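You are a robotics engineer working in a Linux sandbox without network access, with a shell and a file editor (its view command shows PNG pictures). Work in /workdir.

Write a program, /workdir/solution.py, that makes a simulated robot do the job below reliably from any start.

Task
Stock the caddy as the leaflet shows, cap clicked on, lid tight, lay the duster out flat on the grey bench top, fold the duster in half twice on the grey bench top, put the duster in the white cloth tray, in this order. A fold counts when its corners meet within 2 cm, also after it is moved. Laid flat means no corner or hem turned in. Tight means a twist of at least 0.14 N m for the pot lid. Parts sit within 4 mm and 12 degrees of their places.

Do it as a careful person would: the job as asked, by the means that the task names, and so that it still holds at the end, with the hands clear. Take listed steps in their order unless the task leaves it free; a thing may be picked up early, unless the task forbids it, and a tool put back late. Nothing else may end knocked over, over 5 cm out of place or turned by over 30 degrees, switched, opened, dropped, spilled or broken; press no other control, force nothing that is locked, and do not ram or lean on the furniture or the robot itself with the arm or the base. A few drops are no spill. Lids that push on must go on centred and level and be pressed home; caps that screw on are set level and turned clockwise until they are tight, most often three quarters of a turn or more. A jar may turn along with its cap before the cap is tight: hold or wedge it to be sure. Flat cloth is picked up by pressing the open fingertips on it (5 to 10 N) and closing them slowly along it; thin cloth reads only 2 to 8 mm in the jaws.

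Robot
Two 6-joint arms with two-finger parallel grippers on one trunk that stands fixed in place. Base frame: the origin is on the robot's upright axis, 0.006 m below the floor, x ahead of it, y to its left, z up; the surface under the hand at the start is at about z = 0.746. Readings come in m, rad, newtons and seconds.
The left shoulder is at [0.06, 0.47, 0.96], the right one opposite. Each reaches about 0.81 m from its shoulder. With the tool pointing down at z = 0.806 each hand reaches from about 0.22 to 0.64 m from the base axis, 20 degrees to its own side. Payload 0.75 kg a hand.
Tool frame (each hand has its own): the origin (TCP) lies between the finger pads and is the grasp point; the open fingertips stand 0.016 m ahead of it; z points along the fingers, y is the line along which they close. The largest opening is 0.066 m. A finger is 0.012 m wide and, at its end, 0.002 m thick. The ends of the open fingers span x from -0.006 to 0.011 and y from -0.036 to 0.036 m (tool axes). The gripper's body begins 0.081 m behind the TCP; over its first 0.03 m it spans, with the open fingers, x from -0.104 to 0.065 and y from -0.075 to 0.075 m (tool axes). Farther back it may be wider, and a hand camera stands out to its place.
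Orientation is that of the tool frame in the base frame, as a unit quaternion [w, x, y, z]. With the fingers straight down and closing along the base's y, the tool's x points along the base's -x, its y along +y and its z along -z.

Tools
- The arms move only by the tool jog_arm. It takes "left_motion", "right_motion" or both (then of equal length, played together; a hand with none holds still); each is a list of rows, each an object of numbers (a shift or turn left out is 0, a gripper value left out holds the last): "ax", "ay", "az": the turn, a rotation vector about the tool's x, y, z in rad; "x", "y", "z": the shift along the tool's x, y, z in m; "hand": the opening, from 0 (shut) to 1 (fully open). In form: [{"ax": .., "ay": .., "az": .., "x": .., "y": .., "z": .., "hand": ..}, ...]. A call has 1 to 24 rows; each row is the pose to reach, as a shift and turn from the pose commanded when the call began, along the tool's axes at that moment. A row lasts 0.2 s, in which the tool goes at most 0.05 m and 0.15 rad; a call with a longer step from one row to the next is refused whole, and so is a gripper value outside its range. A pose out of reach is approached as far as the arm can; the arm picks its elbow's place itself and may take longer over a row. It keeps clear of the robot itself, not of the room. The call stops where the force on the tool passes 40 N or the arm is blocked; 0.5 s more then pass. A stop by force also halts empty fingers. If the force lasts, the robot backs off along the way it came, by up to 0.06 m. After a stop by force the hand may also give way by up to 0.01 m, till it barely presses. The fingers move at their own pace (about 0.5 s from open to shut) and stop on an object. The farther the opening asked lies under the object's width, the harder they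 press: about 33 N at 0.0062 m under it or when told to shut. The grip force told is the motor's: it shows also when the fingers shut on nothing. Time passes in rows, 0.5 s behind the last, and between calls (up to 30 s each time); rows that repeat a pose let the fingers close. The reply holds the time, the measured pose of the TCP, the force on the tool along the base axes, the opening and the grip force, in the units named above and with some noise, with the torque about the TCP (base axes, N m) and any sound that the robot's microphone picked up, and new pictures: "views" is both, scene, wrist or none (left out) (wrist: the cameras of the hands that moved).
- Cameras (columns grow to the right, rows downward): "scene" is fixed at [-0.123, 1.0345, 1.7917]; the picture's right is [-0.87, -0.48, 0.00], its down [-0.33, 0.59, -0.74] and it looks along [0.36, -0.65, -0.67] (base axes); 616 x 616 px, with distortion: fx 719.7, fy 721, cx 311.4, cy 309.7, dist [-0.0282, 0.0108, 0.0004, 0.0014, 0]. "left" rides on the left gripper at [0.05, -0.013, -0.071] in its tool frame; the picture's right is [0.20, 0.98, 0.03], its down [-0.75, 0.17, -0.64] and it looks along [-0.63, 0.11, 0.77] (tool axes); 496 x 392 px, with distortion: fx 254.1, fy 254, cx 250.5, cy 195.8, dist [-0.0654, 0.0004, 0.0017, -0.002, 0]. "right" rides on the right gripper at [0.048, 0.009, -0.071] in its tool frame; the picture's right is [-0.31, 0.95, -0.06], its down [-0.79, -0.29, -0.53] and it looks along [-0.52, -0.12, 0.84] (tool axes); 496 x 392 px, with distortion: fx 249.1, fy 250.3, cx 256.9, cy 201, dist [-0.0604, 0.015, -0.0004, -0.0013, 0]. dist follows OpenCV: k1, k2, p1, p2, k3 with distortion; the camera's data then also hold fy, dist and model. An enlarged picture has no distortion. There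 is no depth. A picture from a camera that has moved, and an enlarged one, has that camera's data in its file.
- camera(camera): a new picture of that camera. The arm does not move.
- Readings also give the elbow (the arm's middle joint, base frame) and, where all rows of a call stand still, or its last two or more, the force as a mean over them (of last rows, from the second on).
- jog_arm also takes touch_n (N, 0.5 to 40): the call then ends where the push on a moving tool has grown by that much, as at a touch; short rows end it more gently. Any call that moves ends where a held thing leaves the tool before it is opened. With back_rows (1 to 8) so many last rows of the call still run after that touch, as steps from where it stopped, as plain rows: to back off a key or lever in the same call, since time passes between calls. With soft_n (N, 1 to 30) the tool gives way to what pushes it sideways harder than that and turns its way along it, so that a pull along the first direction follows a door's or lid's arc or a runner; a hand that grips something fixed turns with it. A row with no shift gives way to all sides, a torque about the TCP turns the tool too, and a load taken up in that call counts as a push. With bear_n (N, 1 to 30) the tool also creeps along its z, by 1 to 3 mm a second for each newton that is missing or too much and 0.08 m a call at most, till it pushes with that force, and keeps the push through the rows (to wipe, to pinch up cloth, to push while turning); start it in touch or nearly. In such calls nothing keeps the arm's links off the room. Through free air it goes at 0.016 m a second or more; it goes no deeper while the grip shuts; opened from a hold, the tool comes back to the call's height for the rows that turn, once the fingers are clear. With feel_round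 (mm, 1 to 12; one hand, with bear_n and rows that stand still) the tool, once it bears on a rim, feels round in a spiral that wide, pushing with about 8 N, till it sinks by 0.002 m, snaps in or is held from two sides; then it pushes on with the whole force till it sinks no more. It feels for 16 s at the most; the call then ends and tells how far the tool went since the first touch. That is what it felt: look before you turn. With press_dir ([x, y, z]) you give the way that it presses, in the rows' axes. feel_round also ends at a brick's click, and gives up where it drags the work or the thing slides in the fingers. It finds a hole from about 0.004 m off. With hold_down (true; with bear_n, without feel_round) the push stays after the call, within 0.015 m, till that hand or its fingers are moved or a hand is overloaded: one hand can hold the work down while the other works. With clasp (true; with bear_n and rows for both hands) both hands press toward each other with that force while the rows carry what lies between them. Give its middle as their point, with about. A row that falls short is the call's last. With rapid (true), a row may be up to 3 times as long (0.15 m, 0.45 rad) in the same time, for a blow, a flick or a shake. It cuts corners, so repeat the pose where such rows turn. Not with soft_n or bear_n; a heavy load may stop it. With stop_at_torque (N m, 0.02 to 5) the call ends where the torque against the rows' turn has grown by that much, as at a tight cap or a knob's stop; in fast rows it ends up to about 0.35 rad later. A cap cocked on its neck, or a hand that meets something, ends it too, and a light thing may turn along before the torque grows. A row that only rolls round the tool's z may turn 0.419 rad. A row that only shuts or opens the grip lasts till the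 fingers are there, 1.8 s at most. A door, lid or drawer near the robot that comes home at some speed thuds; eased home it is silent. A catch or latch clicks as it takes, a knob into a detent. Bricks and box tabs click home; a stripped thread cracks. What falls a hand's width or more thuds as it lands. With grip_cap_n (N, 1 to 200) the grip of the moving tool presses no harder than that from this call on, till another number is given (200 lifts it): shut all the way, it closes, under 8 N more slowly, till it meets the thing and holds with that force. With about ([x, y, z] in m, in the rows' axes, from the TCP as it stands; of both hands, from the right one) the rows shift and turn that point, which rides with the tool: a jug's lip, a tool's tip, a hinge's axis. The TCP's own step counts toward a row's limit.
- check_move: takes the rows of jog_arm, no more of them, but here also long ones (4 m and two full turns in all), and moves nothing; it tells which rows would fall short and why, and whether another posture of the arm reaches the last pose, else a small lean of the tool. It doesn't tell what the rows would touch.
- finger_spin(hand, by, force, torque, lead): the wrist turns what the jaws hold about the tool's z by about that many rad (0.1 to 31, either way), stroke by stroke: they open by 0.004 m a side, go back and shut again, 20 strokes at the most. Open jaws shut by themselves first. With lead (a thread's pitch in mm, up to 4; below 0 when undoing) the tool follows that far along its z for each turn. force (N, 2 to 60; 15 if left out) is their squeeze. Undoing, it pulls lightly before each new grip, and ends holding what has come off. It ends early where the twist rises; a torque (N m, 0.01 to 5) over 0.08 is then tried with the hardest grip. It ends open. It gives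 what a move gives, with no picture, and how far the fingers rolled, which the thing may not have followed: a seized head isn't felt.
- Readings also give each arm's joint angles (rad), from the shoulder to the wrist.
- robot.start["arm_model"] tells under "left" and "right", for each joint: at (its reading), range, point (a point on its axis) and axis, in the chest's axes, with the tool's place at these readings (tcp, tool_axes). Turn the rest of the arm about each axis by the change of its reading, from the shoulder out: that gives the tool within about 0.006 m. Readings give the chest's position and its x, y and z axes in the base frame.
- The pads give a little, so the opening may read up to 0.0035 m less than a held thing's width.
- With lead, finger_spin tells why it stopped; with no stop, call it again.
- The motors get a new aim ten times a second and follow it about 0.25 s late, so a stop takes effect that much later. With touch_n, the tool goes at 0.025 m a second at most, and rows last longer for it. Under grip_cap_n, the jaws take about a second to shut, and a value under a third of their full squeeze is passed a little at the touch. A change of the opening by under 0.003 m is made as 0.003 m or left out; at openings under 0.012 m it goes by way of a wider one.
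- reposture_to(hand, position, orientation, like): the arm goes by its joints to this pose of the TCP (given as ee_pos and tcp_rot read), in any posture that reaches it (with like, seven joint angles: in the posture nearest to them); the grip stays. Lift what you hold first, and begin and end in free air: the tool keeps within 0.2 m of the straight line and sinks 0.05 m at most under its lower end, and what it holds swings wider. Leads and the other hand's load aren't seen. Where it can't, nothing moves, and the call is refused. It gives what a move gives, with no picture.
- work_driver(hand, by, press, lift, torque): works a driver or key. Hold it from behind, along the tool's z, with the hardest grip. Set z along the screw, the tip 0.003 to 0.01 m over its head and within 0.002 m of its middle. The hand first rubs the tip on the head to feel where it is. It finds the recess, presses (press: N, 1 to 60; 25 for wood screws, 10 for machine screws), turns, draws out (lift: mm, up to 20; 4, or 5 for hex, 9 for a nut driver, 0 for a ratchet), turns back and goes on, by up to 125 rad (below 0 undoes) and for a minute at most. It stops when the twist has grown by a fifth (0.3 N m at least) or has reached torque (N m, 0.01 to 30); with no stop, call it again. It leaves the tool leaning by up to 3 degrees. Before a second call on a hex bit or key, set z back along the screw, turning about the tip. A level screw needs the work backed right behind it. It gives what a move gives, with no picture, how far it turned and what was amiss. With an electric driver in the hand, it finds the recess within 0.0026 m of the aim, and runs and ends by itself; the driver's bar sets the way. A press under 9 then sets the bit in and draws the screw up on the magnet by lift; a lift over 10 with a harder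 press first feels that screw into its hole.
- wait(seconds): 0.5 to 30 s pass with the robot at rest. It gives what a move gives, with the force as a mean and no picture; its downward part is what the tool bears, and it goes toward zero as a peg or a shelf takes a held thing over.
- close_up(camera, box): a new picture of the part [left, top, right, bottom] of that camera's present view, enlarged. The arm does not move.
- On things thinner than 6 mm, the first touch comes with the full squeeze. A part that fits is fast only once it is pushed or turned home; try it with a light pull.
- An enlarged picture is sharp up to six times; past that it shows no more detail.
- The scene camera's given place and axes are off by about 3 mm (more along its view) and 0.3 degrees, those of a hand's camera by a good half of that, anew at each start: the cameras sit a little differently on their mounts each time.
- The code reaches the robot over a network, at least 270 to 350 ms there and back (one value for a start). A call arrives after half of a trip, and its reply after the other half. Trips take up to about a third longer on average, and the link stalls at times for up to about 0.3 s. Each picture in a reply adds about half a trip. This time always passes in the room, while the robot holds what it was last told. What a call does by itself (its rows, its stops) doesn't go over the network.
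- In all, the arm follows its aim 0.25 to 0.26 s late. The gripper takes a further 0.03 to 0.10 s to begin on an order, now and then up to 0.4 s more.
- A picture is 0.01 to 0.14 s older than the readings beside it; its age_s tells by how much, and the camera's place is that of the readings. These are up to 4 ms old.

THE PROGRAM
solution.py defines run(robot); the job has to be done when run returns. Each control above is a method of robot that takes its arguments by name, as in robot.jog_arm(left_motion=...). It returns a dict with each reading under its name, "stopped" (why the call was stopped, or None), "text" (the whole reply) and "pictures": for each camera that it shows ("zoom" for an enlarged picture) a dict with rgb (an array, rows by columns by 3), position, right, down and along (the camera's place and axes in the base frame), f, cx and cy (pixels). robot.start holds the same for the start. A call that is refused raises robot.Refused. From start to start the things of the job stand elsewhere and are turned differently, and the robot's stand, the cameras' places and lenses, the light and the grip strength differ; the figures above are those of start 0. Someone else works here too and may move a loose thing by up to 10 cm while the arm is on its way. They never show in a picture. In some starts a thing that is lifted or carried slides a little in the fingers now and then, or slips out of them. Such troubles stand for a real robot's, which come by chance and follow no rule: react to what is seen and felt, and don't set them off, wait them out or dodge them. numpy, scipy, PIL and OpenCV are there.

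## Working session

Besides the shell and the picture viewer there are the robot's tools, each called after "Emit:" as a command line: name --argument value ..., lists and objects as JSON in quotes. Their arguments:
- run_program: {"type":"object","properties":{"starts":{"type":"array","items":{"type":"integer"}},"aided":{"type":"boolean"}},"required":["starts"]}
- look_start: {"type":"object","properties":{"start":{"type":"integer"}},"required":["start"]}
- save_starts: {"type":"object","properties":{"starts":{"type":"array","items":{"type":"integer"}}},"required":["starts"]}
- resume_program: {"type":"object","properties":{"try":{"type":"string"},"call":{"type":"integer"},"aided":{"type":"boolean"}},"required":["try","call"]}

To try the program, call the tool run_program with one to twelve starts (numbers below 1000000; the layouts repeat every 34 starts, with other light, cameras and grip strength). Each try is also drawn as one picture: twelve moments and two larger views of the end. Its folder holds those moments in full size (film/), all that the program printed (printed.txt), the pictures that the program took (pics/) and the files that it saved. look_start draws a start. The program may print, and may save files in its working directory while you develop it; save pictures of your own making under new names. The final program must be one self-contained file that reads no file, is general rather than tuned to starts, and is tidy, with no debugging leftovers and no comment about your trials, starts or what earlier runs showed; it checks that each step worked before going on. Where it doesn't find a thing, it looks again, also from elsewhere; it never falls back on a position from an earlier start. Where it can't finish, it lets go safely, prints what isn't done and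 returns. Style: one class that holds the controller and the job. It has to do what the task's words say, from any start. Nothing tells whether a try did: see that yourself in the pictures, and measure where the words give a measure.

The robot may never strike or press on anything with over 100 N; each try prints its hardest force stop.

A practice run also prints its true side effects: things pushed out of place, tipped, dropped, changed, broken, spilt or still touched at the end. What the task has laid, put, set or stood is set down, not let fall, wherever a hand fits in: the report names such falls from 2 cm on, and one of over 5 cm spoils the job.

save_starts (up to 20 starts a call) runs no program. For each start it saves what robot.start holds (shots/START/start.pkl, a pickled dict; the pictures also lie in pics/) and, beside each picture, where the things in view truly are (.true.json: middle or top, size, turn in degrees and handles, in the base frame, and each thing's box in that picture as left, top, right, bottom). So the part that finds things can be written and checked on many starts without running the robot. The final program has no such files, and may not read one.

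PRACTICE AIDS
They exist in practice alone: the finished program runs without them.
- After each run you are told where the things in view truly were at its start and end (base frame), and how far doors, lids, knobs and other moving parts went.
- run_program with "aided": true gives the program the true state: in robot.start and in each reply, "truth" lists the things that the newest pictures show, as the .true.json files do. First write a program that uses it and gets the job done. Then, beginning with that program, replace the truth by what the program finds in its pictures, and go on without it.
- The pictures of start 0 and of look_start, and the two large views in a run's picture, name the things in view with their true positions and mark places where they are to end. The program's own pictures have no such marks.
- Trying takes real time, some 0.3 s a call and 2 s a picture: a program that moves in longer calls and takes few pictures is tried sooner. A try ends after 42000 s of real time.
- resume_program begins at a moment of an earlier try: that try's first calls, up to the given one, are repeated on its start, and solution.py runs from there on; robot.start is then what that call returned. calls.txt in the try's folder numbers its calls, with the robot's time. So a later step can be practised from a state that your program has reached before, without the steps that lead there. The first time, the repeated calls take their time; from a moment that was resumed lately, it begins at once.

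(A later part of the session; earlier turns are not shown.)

View /workdir/tmp/b.png

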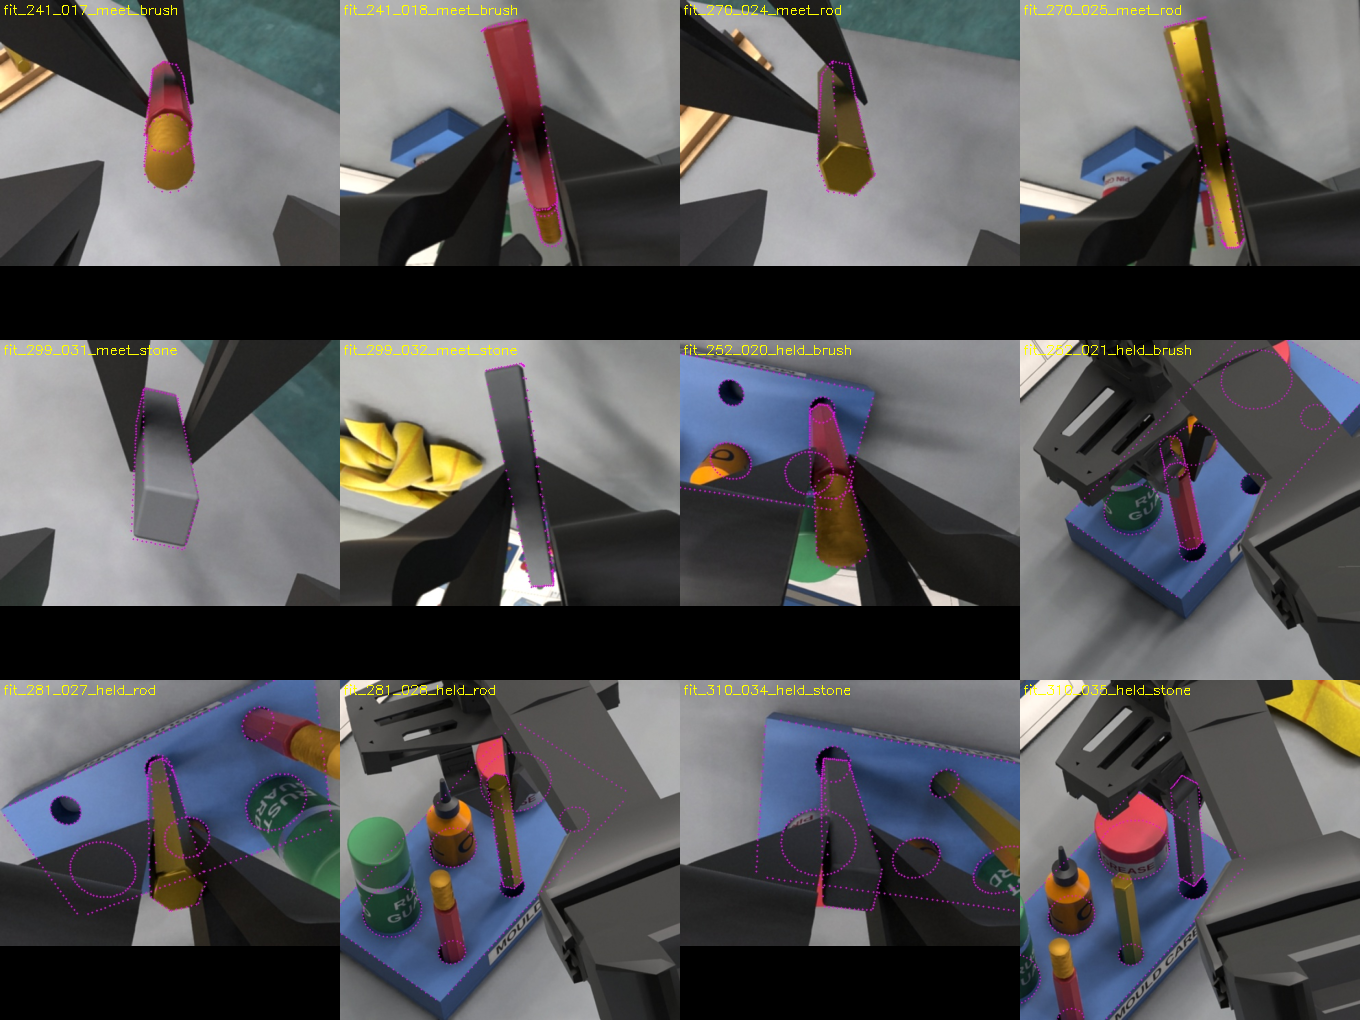

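```bash
cd /workdir && cat > tmp/x9.py <<'EOF'
STATE='/workdir/runs/019_start1/state_225_tight.pkl'
def experiment(j):
    h='left';j.call('wait',seconds=.5)
    F=j.seat('lid');way=bearing(F[:3,3]-SHOULDER[h]);piv=j.seat('pot',.018)[:3,3]
    for lean,fs in ((0,((20,0,.15),(20,0,.2),(12,.07,.22),(12,.1,.22),(12,.13,.25))),(.5,((10,.1,.25),(10,-.13,.25))),(0,((12,.16,.35),(12,.2,.5)))):
      stroke=[pose(about_z(way+y),F[:3,3])@inverse(grip_of(.008,lean)) for y in np.arange(.8,0.0,-.05)]
      j.travel(h,j.posture(h,shifted(stroke[0],.035*UP)),.058)
      for f,tilt,tq in fs:
        j.approach(h,stroke[0],(.005,0));j.set_jaws(h,0)
        W=lambda t,k=1:hinge(turn(unit(flat(t[:3,0]))*tilt*k),piv)@t
        ks=(.25,.5,.75,1,1);path=[j.posture(h,W(stroke[0],k)) for k in ks]
        j.play({h:j.lead(h,path)+[j.strain(h,q,f*k) for q,k in zip(path,ks)]});j.note('wedged',f,tilt,tq,j.force(h),j.now['left_moment'],j.width(h))
        path=[j.posture(h,W(t)) for t in stroke];aims=j.lead(h,path);T0=j.tool(h)
        r=j.play({h:aims+[j.strain(h,q,f) for q in path]},stop_at_torque=tq)
        j.note('turned',j.force(h),j.now['left_moment'],j.width(h),turn_vector(j.tool(h)[:3,:3]@T0[:3,:3].T))
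        j.look(h,j.extent('lid',margin=.03));j.note([(j.true(n)['yaw'],j.true(n)['tilt'],j.true(n)['centre']) for n in ('lid','pot','caddy')])
        j.set_jaws(h,.058)
        j.look(h,j.extent('lid',margin=.03));j.note('REL',(j.true('lid')['yaw']-j.true('pot')['yaw'])%360-360,(carry(j.tool(h),TIPS)-F[:3,3])*1000)
        j.slide(h,shifted(stroke[0],.012*UP))
      j.slide(h,shifted(stroke[0],.05*UP))
EOF
python3 build.py tmp/x9.py
```

```text
(no output)
```

Emit:
resume_program --try "019_start1" --call 225 --aided true

```text
start 1: the program ran to its end; ended at 572 s after 88 calls; force stops 0; side effects: none; picture: runs/021_start1/film.png
truly, at the start (base frame, m): care caddy middle [0.513, 0.212, 0.761], turned -91.0 degrees; spray can middle [0.39, 0.393, 0.797], turned -151.0 degrees; grease pot middle [0.378, 0.129, 0.772], turned 153.0 degrees; oil bottle middle [0.536, 0.396, 0.796], turned 115.0 degrees; wire brush middle [0.392, -0.287, 0.765], turned -106.0 degrees; brass rod middle [0.349, -0.27, 0.764], turned 78.0 degrees; polishing stone middle [0.304, -0.289, 0.76], turned 76.0 degrees; can cap middle [0.353, -0.014, 0.76], turned 99.0 degrees; pot lid middle [0.381, -0.121, 0.753], turned 28.0 degrees; duster middle [0.554, -0.073, 0.764], its own corners [[0.469, -0.009, 0.747], [0.477, -0.124, 0.765], [0.623, -0.083, 0.747], [0.597, 0.039, 0.747]], 29% lying open; tool rest middle [0.35, -0.245, 0.752], turned -104.0 degrees; cloth tray middle [0.532, -0.421, 0.759], turned -106.0 degrees
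truly, at the end (base frame, m): care caddy middle [0.512, 0.213, 0.761], turned -91.0 degrees; spray can middle [0.531, 0.277, 0.804], turned -160.0 degrees; grease pot middle [0.529, 0.154, 0.779], turned -47.0 degrees; oil bottle middle [0.529, 0.217, 0.803], turned 32.0 degrees; wire brush middle [0.392, -0.287, 0.765], turned -106.0 degrees; brass rod middle [0.349, -0.27, 0.764], turned 78.0 degrees; polishing stone middle [0.304, -0.289, 0.76], turned 76.0 degrees; can cap middle [0.531, 0.277, 0.847], turned 133.0 degrees; pot lid middle [0.529, 0.154, 0.803], turned -143.0 degrees; duster middle [0.554, -0.073, 0.764], its own corners [[0.469, -0.009, 0.747], [0.477, -0.124, 0.765], [0.623, -0.083, 0.747], [0.597, 0.039, 0.747]], 29% lying open; grey bench top top [0.595, -0.093, 0.746], turned -88.0 degrees; white cloth tray top [0.532, -0.421, 0.75], turned -106.0 degrees; leaflet middle [0.757, 0.261, 0.879], turned -92.0 degrees; tool rest middle [0.35, -0.245, 0.752], turned -104.0 degrees; cloth tray middle [0.532, -0.421, 0.759], turned -106.0 degrees
```

```bash
cd /workdir && cut -c1-200 runs/021*/notes.txt
```

```text
[231 420.9] wedged 20 0 0.15 [ 1.5 -2.6 23.5] [0.09, 0.25, 0.03] 0.0455
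[232 424.9] turned [-6.1  3.5 22.6] [-0.02, -0.02, 0.18] 0.0455 [ 0.    0.   -0.73]
[233 424.9] [(140.0, 0, [0.531, 0.154, 0.803]), (-129.0, 0, [0.531, 0.154, 0.779]), (-91.0, 0, [0.514, 0.212, 0.761])]
[235 426.8] REL -91.0 [ -7.05   4.68 -20.96]
[240 436.7] wedged 20 0 0.2 [ 4.8 -4.  23.2] [0.0, 0.2, -0.04] 0.0456
[241 440.8] turned [-0.6  0.4 19.2] [0.05, -0.06, 0.16] 0.0454 [ 0.    0.01 -0.72]
[242 440.8] [(102.0, 0, [0.529, 0.155, 0.803]), (-163.0, 0, [0.529, 0.155, 0.779]), (-91.0, 0, [0.514, 0.212, 0.761])]
[244 442.7] REL -94.0 [ -7.96   5.12 -21.2 ]
[249 452.6] wedged 12 0.07 0.22 [ 7.7 -4.2 12.1] [0.23, 0.09, -0.04] 0.0459
[250 456.7] turned [-0.7  0.2 14.6] [0.18, 0.03, 0.09] 0.0461 [-0.    0.   -0.73]
[251 456.7] [(59.0, 0, [0.529, 0.155, 0.803]), (154.0, 0, [0.529, 0.155, 0.779]), (-91.0, 0, [0.514, 0.212, 0.761])]
[253 458.6] REL -94.0 [ -4.43   3.69 -12.19]
[258 468.2] wedged 12 0.1 0.22 [ 6.5 -3.5 11.1] [0.24, 0.1, -0.05] 0.0454
[259 472.3] turned [-4.8  2.4 15.6] [0.18, -0.22, 0.14] 0.0454 [-0.    0.   -0.73]
[260 472.3] [(17.0, 5, [0.533, 0.156, 0.805]), (112.0, 5, [0.531, 0.155, 0.781]), (-91.0, 0, [0.514, 0.212, 0.761])]
[262 474.1] REL -94.0 [ -1.74   5.7  -12.12]
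[267 484.1] wedged 12 0.13 0.25 [ 5.  -3.6  8.8] [0.27, 0.11, -0.03] 0.0454
[268 488.2] turned [-4.7  2.4 13. ] [0.29, -0.01, 0.1] 0.0449 [-0.01 -0.   -0.73]
[269 488.2] [(-19.0, 6, [0.532, 0.157, 0.805]), (76.0, 6, [0.53, 0.155, 0.781]), (-91.0, 0, [0.513, 0.212, 0.761])]
[271 490.8] REL -95.0 [-0.03  2.43  0.04]
[278 506.9] wedged 10 0.1 0.25 [ 6.8 -6.4  6.5] [0.17, 0.02, 0.09] 0.0461
[279 511.4] turned [-0.5 -0.2 13.9] [0.11, 0.05, 0.01] 0.0461 [ 0.01  0.01 -0.75]
[280 511.4] [(-61.0, 7, [0.528, 0.158, 0.805]), (34.0, 6, [0.529, 0.155, 0.781]), (-91.0, 0, [0.513, 0.212, 0.761])]
[282 513.2] REL -95.0 [-4.95  1.56 -7.52]
[287 523.1] wedged 10 -0.13 0.25 [-3.3  4.3 14.7] [-0.34, -0.01, -0.05] 0.0455
[288 527.2] turned [ 8.4 -7.   8.3] [-0.05, -0.01, 0.05] 0.0456 [ 0.01  0.02 -0.74]
[289 527.2] [(-102.0, 7, [0.525, 0.153, 0.805]), (-8.0, 7, [0.528, 0.153, 0.781]), (-91.0, 0, [0.513, 0.212, 0.761])]
[291 528.8] REL -95.0 [-7.53  2.65 -5.04]
[298 543.0] wedged 12 0.16 0.35 [ 6.3 -4.  11.5] [0.27, 0.12, -0.07] 0.0456
[299 548.9] turned [-4.7  1.9 15.9] [0.08, -0.06, 0.15] 0.0458 [-0.01  0.   -0.73]
[300 548.9] [(-142.0, 5, [0.53, 0.157, 0.805]), (-48.0, 5, [0.53, 0.155, 0.781]), (-91.0, 0, [0.513, 0.212, 0.761])]
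[302 550.5] REL -95.0 [ -1.38   5.72 -13.08]
[307 560.6] wedged 12 0.2 0.5 [ 6.1 -4.  11.8] [0.29, 0.11, -0.12] 0.0455
[308 564.7] turned [-7.6  2.2 16.1] [0.12, 0.0, 0.15] 0.0452 [-0.    0.01 -0.72]
[309 564.7] [(-167.0, 9, [0.533, 0.159, 0.805]), (-70.0, 9, [0.531, 0.156, 0.782]), (-91.0, 0, [0.513, 0.212, 0.761])]
[311 566.5] REL -96.0 [ -2.23   7.15 -13.49]
```

```bash
cd /workdir && python3 - <<'EOF'
s=open('tmp/x9.py').read()
a=s.index("    for lean,fs in");b=s.index("      stroke=")
s=s[:a]+"    for lean,fs in ((0,((1,.12,.2),(1,.17,.2),(1,-.17,.2),(1,.22,.2),(1,.28,.25))),(.5,((1,.2,.25),(1,-.2,.25))),(0,((1,.34,.5),))):\n"+s[b:]
s=s.replace("j.now['left_moment'],j.width(h))","j.now['left_moment'],j.width(h),j.now['left_grasp_force'])").replace("W=lambda t,k=1:hinge(turn(unit(flat(t[:3,0]))*tilt*k),piv)@t","W=lambda t,k=1:shifted(hinge(turn(unit(flat(t[:3,0]))*tilt*k),piv)@t,.022*abs(tilt*k)*.8*UP)")
open('tmp/x9.py','w').write(s)
EOF
python3 build.py tmp/x9.py
```

```text
(no output)
```

Emit:
resume_program --try "019_start1" --call 225 --aided true

```text
start 1: the program ran to its end; ended at 551 s after 79 calls; force stops 0; side effects: none; picture: runs/022_start1/film.png
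truly, at the start (base frame, m): care caddy middle [0.513, 0.212, 0.761], turned -91.0 degrees; spray can middle [0.39, 0.393, 0.797], turned -151.0 degrees; grease pot middle [0.378, 0.129, 0.772], turned 153.0 degrees; oil bottle middle [0.536, 0.396, 0.796], turned 115.0 degrees; wire brush middle [0.392, -0.287, 0.765], turned -106.0 degrees; brass rod middle [0.349, -0.27, 0.764], turned 78.0 degrees; polishing stone middle [0.304, -0.289, 0.76], turned 76.0 degrees; can cap middle [0.353, -0.014, 0.76], turned 99.0 degrees; pot lid middle [0.381, -0.121, 0.753], turned 28.0 degrees; duster middle [0.554, -0.073, 0.764], its own corners [[0.469, -0.009, 0.747], [0.477, -0.124, 0.765], [0.623, -0.083, 0.747], [0.597, 0.039, 0.747]], 29% lying open; tool rest middle [0.35, -0.245, 0.752], turned -104.0 degrees; cloth tray middle [0.532, -0.421, 0.759], turned -106.0 degrees
truly, at the end (base frame, m): care caddy middle [0.527, 0.215, 0.761], turned -103.0 degrees; spray can middle [0.558, 0.274, 0.804], turned -170.0 degrees; grease pot middle [0.532, 0.154, 0.779], turned 67.0 degrees; oil bottle middle [0.545, 0.215, 0.803], turned 21.0 degrees; wire brush middle [0.392, -0.287, 0.765], turned -106.0 degrees; brass rod middle [0.349, -0.27, 0.764], turned 78.0 degrees; polishing stone middle [0.304, -0.289, 0.76], turned 76.0 degrees; can cap middle [0.558, 0.274, 0.847], turned 122.0 degrees; pot lid middle [0.532, 0.154, 0.803], turned -37.0 degrees; duster middle [0.554, -0.073, 0.764], its own corners [[0.469, -0.009, 0.747], [0.477, -0.124, 0.765], [0.623, -0.083, 0.747], [0.597, 0.039, 0.747]], 29% lying open; grey bench top top [0.595, -0.093, 0.746], turned -88.0 degrees; white cloth tray top [0.532, -0.421, 0.75], turned -106.0 degrees; leaflet middle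 [0.757, 0.261, 0.879], turned -92.0 degrees; tool rest middle [0.35, -0.245, 0.752], turned -104.0 degrees; cloth tray middle [0.532, -0.421, 0.759], turned -106.0 degrees
```

```bash
cd /workdir && cut -c1-170 runs/022*/notes.txt
```

```text
[231 420.9] wedged 1 0.12 0.2 [ 6.1 -4.3  2.9] [0.27, 0.19, -0.01] 0.0455 32.9
[232 424.9] turned [-5.7  2.9  3.2] [0.05, 0.02, 0.06] 0.0455 [ 0.   -0.01 -0.74]
[233 424.9] [(140.0, 7, [0.534, 0.158, 0.805]), (-129.0, 7, [0.532, 0.155, 0.781]), (-91.0, 0, [0.514, 0.212, 0.761])]
[235 427.6] REL -91.0 [3.41 3.32 6.79]
[240 437.3] wedged 1 0.17 0.2 [ 5.8 -4.3  1.5] [0.38, 0.2, 0.03] 0.0456 32.7
[241 442.6] turned [-9.8  4.7  2. ] [0.0, -0.06, 0.08] 0.0456 [-0.01  0.   -0.75]
[242 442.6] [(99.0, 10, [0.536, 0.158, 0.806]), (-166.0, 10, [0.533, 0.155, 0.782]), (-91.0, 0, [0.514, 0.212, 0.761])]
[244 444.4] REL -97.0 [4.84 3.52 5.26]
[249 454.7] wedged 1 -0.17 0.2 [-4.6  4.1  0.6] [-0.37, -0.15, -0.04] 0.0461 33.8
[250 457.3]    >> jog_arm stopped in row 7 (left hand): the torque grew by the amount asked; the commanded pose is now the measured one | stopped in row 7 (left hand): th
[250 457.3] turned [-8.8  5.3 -1.5] [-0.13, -0.16, -0.02] 0.0461 [ 0.   -0.   -0.21]
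[251 457.3] [(89.0, 10, [0.532, 0.147, 0.807]), (-174.0, 9, [0.532, 0.151, 0.784]), (-91.0, 0, [0.514, 0.212, 0.761])]
[253 459.1] REL -98.0 [ 1.91 -6.63  9.34]
[258 467.9] wedged 1 0.22 0.2 [ 7.3 -4.6  0. ] [0.51, 0.18, 0.05] 0.0454 32.6
[259 470.0]    >> jog_arm stopped in row 4 (left hand): the torque grew by the amount asked; the commanded pose is now the measured one | stopped in row 4 (left hand): th
[259 470.0] turned [ 2.1 -0.1  2.6] [0.26, 0.18, -0.08] 0.0454 [ 0.    0.01 -0.11]
[260 470.0] [(85.0, 12, [0.529, 0.161, 0.807]), (-172.0, 11, [0.529, 0.156, 0.783]), (-92.0, 0, [0.513, 0.212, 0.761])]
[262 471.9] REL -103.0 [-3.15  5.73  6.36]
[267 480.9] wedged 1 0.28 0.25 [ 7.8 -6.2 -0.8] [0.7, 0.13, -0.09] 0.0454 32.9
[268 485.0] turned [-10.3   4.2   3.7] [0.3, -0.13, 0.33] 0.0456 [-0.    0.02 -0.7 ]
[269 485.0] [(49.0, 11, [0.534, 0.159, 0.807]), (154.0, 11, [0.531, 0.155, 0.784]), (-95.0, 2, [0.516, 0.213, 0.763])]
[271 487.7] REL -105.0 [2.05 4.46 6.75]
[278 504.0] wedged 1 0.2 0.25 [ 5.4 -5.1 -0.7] [0.45, 0.03, -0.01] 0.0456 33.4
[279 507.8]    >> jog_arm stopped in row 11 (left hand): the torque grew by the amount asked; the commanded pose is now the measured one | stopped in row 11 (left hand): 
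[279 507.8] turned [-0.5 -0.2  2.5] [0.37, 0.21, 0.03] 0.0455 [-0.01  0.   -0.42]
[280 507.8] [(30.0, 11, [0.527, 0.16, 0.806]), (135.0, 11, [0.528, 0.156, 0.783]), (-95.0, 0, [0.515, 0.213, 0.761])]
[282 509.6] REL -104.0 [0.8  4.32 5.25]
[287 518.9] wedged 1 -0.2 0.25 [-5.1  5.6  2.2] [-0.51, -0.01, 0.01] 0.0455 32.9
[288 523.0] turned [ 3.2 -4.  -0.2] [-0.08, 0.06, 0.3] 0.0455 [-0.02 -0.01 -0.72]
[289 523.0] [(-12.0, 10, [0.526, 0.147, 0.806]), (93.0, 10, [0.527, 0.151, 0.783]), (-95.0, 0, [0.515, 0.213, 0.761])]
[291 525.2] REL -105.0 [-0.29 -8.12  4.92]
[298 539.3] wedged 1 0.34 0.5 [ 4.2 -3.1  7.3] [1.71, 0.22, -0.09] 0.0456 33.4
[299 543.4] turned [-10.4   3.7   4.6] [0.13, 0.01, 0.45] 0.0456 [-0.    0.03 -0.69]
[300 543.4] [(-42.0, 18, [0.528, 0.165, 0.81]), (60.0, 18, [0.531, 0.158, 0.787]), (-103.0, 0, [0.527, 0.215, 0.761])]
[302 546.0] REL -104.0 [0.05 1.72 8.97]
```

```bash
cd /workdir && ls && wc -l src/*.py dev/*.py && cat build.py && cat src/10_head.py
```

```text
build.py
dev
pics
runs
shots
solution.py
src
start0
tmp
   265 src/10_head.py
   375 src/20_vision.py
   174 src/30_control.py
    82 src/35_plan.py
   186 src/40_look.py
   134 src/50_find.py
   323 src/60_stock.py
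    51 dev/base.py
    55 dev/harness.py
  1595 dev/lib.py
    16 dev/util.py
    22 dev/vis0.py
  3278 total
"""Join the source parts into solution.py; with an experiment file, add the development harness."""
import sys,glob,re
parts=''.join(open(f).read() for f in sorted(glob.glob('/workdir/src/[0-9]*.py')))
if len(sys.argv)>1:
    text=parts+'\n'+open('/workdir/dev/harness.py').read()
    open('/workdir/dev/lib.py','w').write(text)
    if sys.argv[1]!='-': open('/workdir/solution.py','w').write(text+'\n'+open(sys.argv[1]).read())
else:
    open('/workdir/solution.py','w').write(''.join(l for l in parts.splitlines(True) if not l.rstrip().endswith('#D')))
"""Stock the mould care caddy, then spread, fold and put away the duster.

All lengths are in metres and all poses are 4 x 4 matrices.  The work frame is
the base frame as the scene camera sees it; both arms are calibrated into it by
looking at the caddy, whose shape is known.
"""
import itertools

import cv2
import numpy as np
from scipy import ndimage
from scipy.optimize import least_squares

EX, EY, UP = np.eye(3)
HANDS = ("left", "right")
OTHER = {"left": "right", "right": "left"}

# The arms.  The left one counts its three rolling joints the other way round.
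SENSE = {"left": -1.0, "right": 1.0}
SHOULDER = {"left": np.array([0.06, 0.47, 0.96]), "right": np.array([0.06, -0.47, 0.96])}
UPPER_ARM, FOREARM, HAND_LENGTH, ELBOW_SET = 0.30586, 0.3, 0.19975, 0.19595
JOINTS = [0, 1, 3, 4, 5, 6]
JOINT_LOW = np.array([-2.2, -1.2, 0.5, -2.85, 0.22, -2.85])
JOINT_HIGH = np.array([2.2, 1.14, 2.6, 2.85, 2.0, 2.85])
FRICTION_LAG = np.array([0.0025, 0.012, 0.0075, 0.005, 0.004, 0.0035])
GRAVITY_LAG = np.array([0.0, 0.01, 0.008, 0.0, 0.003, 0.0])
STIFFNESS = np.array([150.0, 265.0, 227.0, 78.0, 37.0, 10.0])
OPENING = 0.066
TIP = 0.016
TIPS = np.array([0.003, 0.0, TIP])
PADS = np.array([0.003, 0.0, 0.01])

# The things.  Each has its origin in the middle of its foot and z along its axis.
BENCH_HEIGHT = 0.74
BENCH_SIZE = (1.18, 0.68)
TRAY_SIZE = (0.24, 0.19, 0.025)
REST_SIZE = (0.08, 0.13, 0.012)
LEAFLET_WIDTH = 0.42
LEAFLET_RISE = np.array([0.0, 0.146, 0.267])
CADDY_SIZE = (0.19, 0.096, 0.03)
BOXES = {"caddy": CADDY_SIZE, "tray": TRAY_SIZE, "rest": REST_SIZE}
HOLES = {"pot": (0.058, 0.018, 0.023), "oil": (-0.005, 0.018, 0.01485),
         "can": (-0.064, 0.018, 0.01835), "stone": (0.058, -0.031, 0.00935),
         "rod": (-0.005, -0.031, 0.00785), "brush": (-0.064, -0.031, 0.00835)}
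RADIUS = {"can": 0.0175, "oil": 0.014, "pot": 0.022, "cap": 0.0175, "lid": 0.0235,
          "brush": 0.007, "rod": 0.006, "stone": 0.006}
HEIGHT = {"can": 0.101, "oil": 0.1, "pot": 0.052, "cap": 0.027, "lid": 0.0125,
          "brush": 0.112, "rod": 0.11, "stone": 0.1}
GRIP_AT = {"can": 0.064, "oil": 0.046, "pot": 0.037, "cap": 0.014, "lid": 0.009,
           "brush": 0.072, "rod": 0.086, "stone": 0.078}
LOW_GRIP_AT = {"brush": 0.038, "rod": 0.048, "stone": 0.042}
# The parts in the leaflet's order: their hole, and the heights of their foot when it
# is home, when it meets the rim and when it is clear of what it goes into or onto.
SEATS = {"can": ("can", 0.007, 0.03, 0.03), "oil": ("oil", 0.007, 0.03, 0.03),
         "pot": ("pot", 0.007, 0.03, 0.03), "cap": ("can", 0.087, 0.094, 0.108),
         "lid": ("pot", 0.051, 0.059, 0.059), "brush": ("brush", 0.007, 0.03, 0.03),
         "rod": ("rod", 0.007, 0.03, 0.03), "stone": ("stone", 0.007, 0.03, 0.03)}
LEANS = (0.0, 0.2, -0.2, 0.35, -0.4, 0.5, 0.65, 0.8, 0.95)
# Coloured bands: radius, from, to, colour, whether the lower and the upper face have it too.
BANDS = {"can": [(0.0176, 0.025, 0.074, "green", False, False)],
         "oil": [(0.014, 0.001, 0.058, "orange", True, True)],
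         "pot": [(0.017, 0.052, 0.052, "yellow", False, True)],
         "cap": [(0.0175, 0.0, 0.0265, "green", True, True)],
         "lid": [(0.0235, 0.0, 0.012, "red", True, True)]}
# The bars: number of sides, length of the sided part, its colour.
BARS = {"brush": (8, 0.08, "red"), "rod": (6, 0.11, "brass"), "stone": (4, 0.1, "slate")}
BRISTLES = [(0.0062, 0.086, 0.112, "brass", False, True)]
# Colours after white balance: hue and its tolerance in degrees, least saturation.
HUES = {"blue": (216, 26, 0.28), "green": (136, 32, 0.2), "red": (1, 22, 0.33),
        "orange": (28, 19, 0.38), "yellow": (42, 21, 0.3), "wood": (34, 24, 0.2), "brass": (42, 21, 0.56)}


# ---------------------------------------------------------------- geometry

def unit(v):
    v = np.asarray(v, float)
    return v / (np.linalg.norm(v, axis=-1, keepdims=True) + 1e-12)


def length(v):
    return np.linalg.norm(v, axis=-1)


def flat(v):
    return np.asarray(v) * [1.0, 1.0, 0.0]


def bearing(v):
    return np.arctan2(v[1], v[0])


def heading(angle):
    return np.stack([np.cos(angle), np.sin(angle), np.zeros_like(angle, float)], -1)


def wrap(angle):
    return (angle + np.pi) % (2 * np.pi) - np.pi


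def ramp(value, start, end):
    return np.clip((value - start) / (end - start), 0.0, 1.0)


def turn(vector):
    return cv2.Rodrigues(np.array(vector, float))[0]


def turn_vector(rotation):
    axis = (rotation - rotation.T)[[2, 0, 1], [1, 2, 0]] / 2
    cosine = (np.trace(rotation) - 1) / 2
    if cosine < -0.9:
        return cv2.Rodrigues(np.array(rotation))[0].ravel()
    return unit(axis) * np.arctan2(length(axis), cosine) if length(axis) > 1e-4 else axis


def about_z(angle):
    c, s = np.cos(angle), np.sin(angle)
    return np.array([[c, -s, 0.0], [s, c, 0.0], [0.0, 0.0, 1.0]])


def about_y(angle):
    c, s = np.cos(angle), np.sin(angle)
    return np.array([[c, 0.0, s], [0.0, 1.0, 0.0], [-s, 0.0, c]])


def swing(start, end):
    """The shortest rotation that takes one direction to another."""
    axis = np.cross(unit(start), unit(end))
    return turn(unit(axis) * np.arctan2(length(axis), unit(start) @ unit(end)))


def pose(rotation, place):
    result = np.eye(4)
    result[:3, :3], result[:3, 3] = rotation, place
    return result


def inverse(frame):
    return pose(frame[:3, :3].T, -frame[:3, 3] @ frame[:3, :3])


def carry(frame, points):
    return np.asarray(points) @ frame[:3, :3].T + frame[:3, 3]


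def shifted(frame, by):
    return pose(frame[:3, :3], frame[:3, 3] + by)


def hinge(rotation, pivot):
    return pose(rotation, pivot - rotation @ pivot)


def nudge(six):
    return pose(turn(six[:3]), six[3:6])


def six_of(frame):
    return np.r_[turn_vector(frame[:3, :3]), frame[:3, 3]]


def between(start, end, part):
    return start @ nudge(part * six_of(inverse(start) @ end))


def pointing_down(yaw, lean=0.0, toward=None):
    """A tool orientation: the camera faces along yaw, the fingers lean toward a bearing."""
    side = np.cross(heading(yaw if toward is None else toward), UP)
    return turn(lean * side) @ about_z(yaw) @ np.diag([-1.0, 1.0, -1.0])


def box_corners(size):
    """The corners of a box that stands on the origin, the upper four first, clockwise."""
    signs = [(1, 1), (1, -1), (-1, -1), (-1, 1)]
    return np.array([[x / 2, y / 2, z] for z in (1, 0) for x, y in signs]) * size


def segment_gap(points, start, end):
    along = end - start
    part = np.clip(((points - start) * along).sum(-1) / ((along ** 2).sum(-1) + 1e-12), 0, 1)
    return length(points - start - part[..., None] * along)


def arm_frames(hand, q):
    """The elbow's place and the tool's pose at these joint angles."""
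    sense = SENSE[hand]
    waist = about_z(sense * q[0])
    forearm = waist @ about_y(q[1] + q[2])
    tool = forearm @ about_z(sense * q[3]) @ about_y(q[4]) @ about_z(sense * q[5])
    elbow = SHOULDER[hand] + UPPER_ARM * waist @ about_y(q[1] + ELBOW_SET)[:, 2]
    return elbow, pose(tool, elbow + FOREARM * forearm[:, 2] + HAND_LENGTH * tool[:, 2])


def forward(hand, q):
    return arm_frames(hand, q)[1]


def backward(hand, tool):
    """Joint angles for a tool pose, elbow up; out of reach the arm comes out straight."""
    sense = SENSE[hand]
    wrist = tool[:3, 3] - HAND_LENGTH * tool[:3, 2] - SHOULDER[hand]
    cosine = (wrist @ wrist - UPPER_ARM ** 2 - FOREARM ** 2) / (2 * UPPER_ARM * FOREARM)
    bend = np.arccos(min(max(cosine, -1.0), 1.0))
    rise = (np.arctan2(np.hypot(wrist[0], wrist[1]), wrist[2])
            - np.arctan2(FOREARM * np.sin(bend), UPPER_ARM + FOREARM * np.cos(bend)))
    rest = (about_z(bearing(wrist)) @ about_y(rise + bend)).T @ tool[:3, :3]
    return np.array([sense * bearing(wrist), rise - ELBOW_SET, bend + ELBOW_SET,
                     sense * bearing(rest[:, 2]), np.arccos(min(max(rest[2, 2], -1.0), 1.0)),
                     sense * np.arctan2(rest[2, 1], -rest[2, 0])])


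def joint_rates(hand, q, point=(0.0, 0.0, 0.0)):
    """How the tool turns, and a point that rides with it moves, with each joint."""
    here = forward(hand, q)
    moved = [forward(hand, q + 1e-5 * step) for step in np.eye(6)]
    return np.array([np.r_[turn_vector(tool[:3, :3] @ here[:3, :3].T), carry(tool, point) - carry(here, point)]
                     for tool in moved]).T / 1e-5


def joint_room(q):
    """How far a posture stays inside the range that the arm works well in."""
    return min((q - JOINT_LOW).min(), (JOINT_HIGH - q).min())


def hand_points(width):
    """Points on the hand's surface, in tool axes, at this opening."""
    finger = [(0.0, 0.0, 0.016), (0.007, 0.002, 0.016), (-0.005, 0.005, 0.007), (0.01, 0.005, 0.007),
              (-0.009, 0.01, -0.003), (0.012, 0.01, -0.003), (0.0, 0.011, -0.003), (0.0, 0.02, -0.02),
              (-0.017, 0.018, -0.02), (0.016, 0.018, -0.02), (-0.017, 0.004, -0.02), (0.016, 0.004, -0.02),
              (-0.026, 0.026, -0.04), (0.027, 0.026, -0.04), (-0.026, 0.007, -0.04), (0.027, 0.007, -0.04),
              (0.0, 0.028, -0.045), (-0.02, 0.028, -0.06), (0.02, 0.028, -0.06)]
    half = ([(x, y + width / 2, z) for x, y, z in finger]
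            + list(itertools.product((-0.022, 0.0, 0.022), (0.0, 0.025, 0.05, 0.076), (-0.073, -0.098)))
            + list(itertools.product((0.045, 0.064), (0.0, 0.027), (-0.072, -0.09)))
            + [(x, y, z) for y in (0.0, 0.025) for x, z in
               [(-0.04, -0.086), (-0.07, -0.112), (-0.09, -0.103), (-0.106, -0.096), (-0.116, -0.118),
                (-0.075, -0.137), (-0.035, -0.17), (0.03, -0.17)]])
    return np.vstack([half, np.array(half) * [1, -1, 1]])


def grip_of(along, lean):
    """The pose in the tool's frame of a thing that is held so far from its foot, at this lean."""
    rotation = about_y(lean) @ np.diag([-1.0, 1.0, -1.0])
    return pose(rotation, PADS + 0.001 * (abs(lean) > 1.2) * UP - along * rotation[:, 2])


def body_points(name):
    """Points on the surface of a round thing."""
    ring = RADIUS[name] * heading(np.arange(8) * np.pi / 4)
    return np.vstack([ring + part * HEIGHT[name] * UP for part in (0.0, 0.25, 0.5, 0.75, 1.0)])


def distance_to(name, frame, points):
    """How far points are from a thing; below zero inside it."""
    x, y, z = carry(inverse(frame), points).T
    if name in RADIUS:
        radius = RADIUS[name] - (name == "oil") * 0.009 * ramp(z, 0.062, 0.082)
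        gaps = [np.hypot(x, y) - radius, z - HEIGHT[name], -z]
    elif name == "leaflet":
        slope = unit(LEAFLET_RISE)
        gaps = [np.abs(x) - LEAFLET_WIDTH / 2, z * slope[1] - y * slope[2] - 0.005, z - LEAFLET_RISE[2]]
    else:
        size = BOXES[name]
        gaps = [np.abs(x) - size[0] / 2, np.abs(y) - size[1] / 2, z - size[2]]
    return np.linalg.norm(np.maximum(gaps, 0), axis=0) + np.minimum(np.max(gaps, 0), 0)
```

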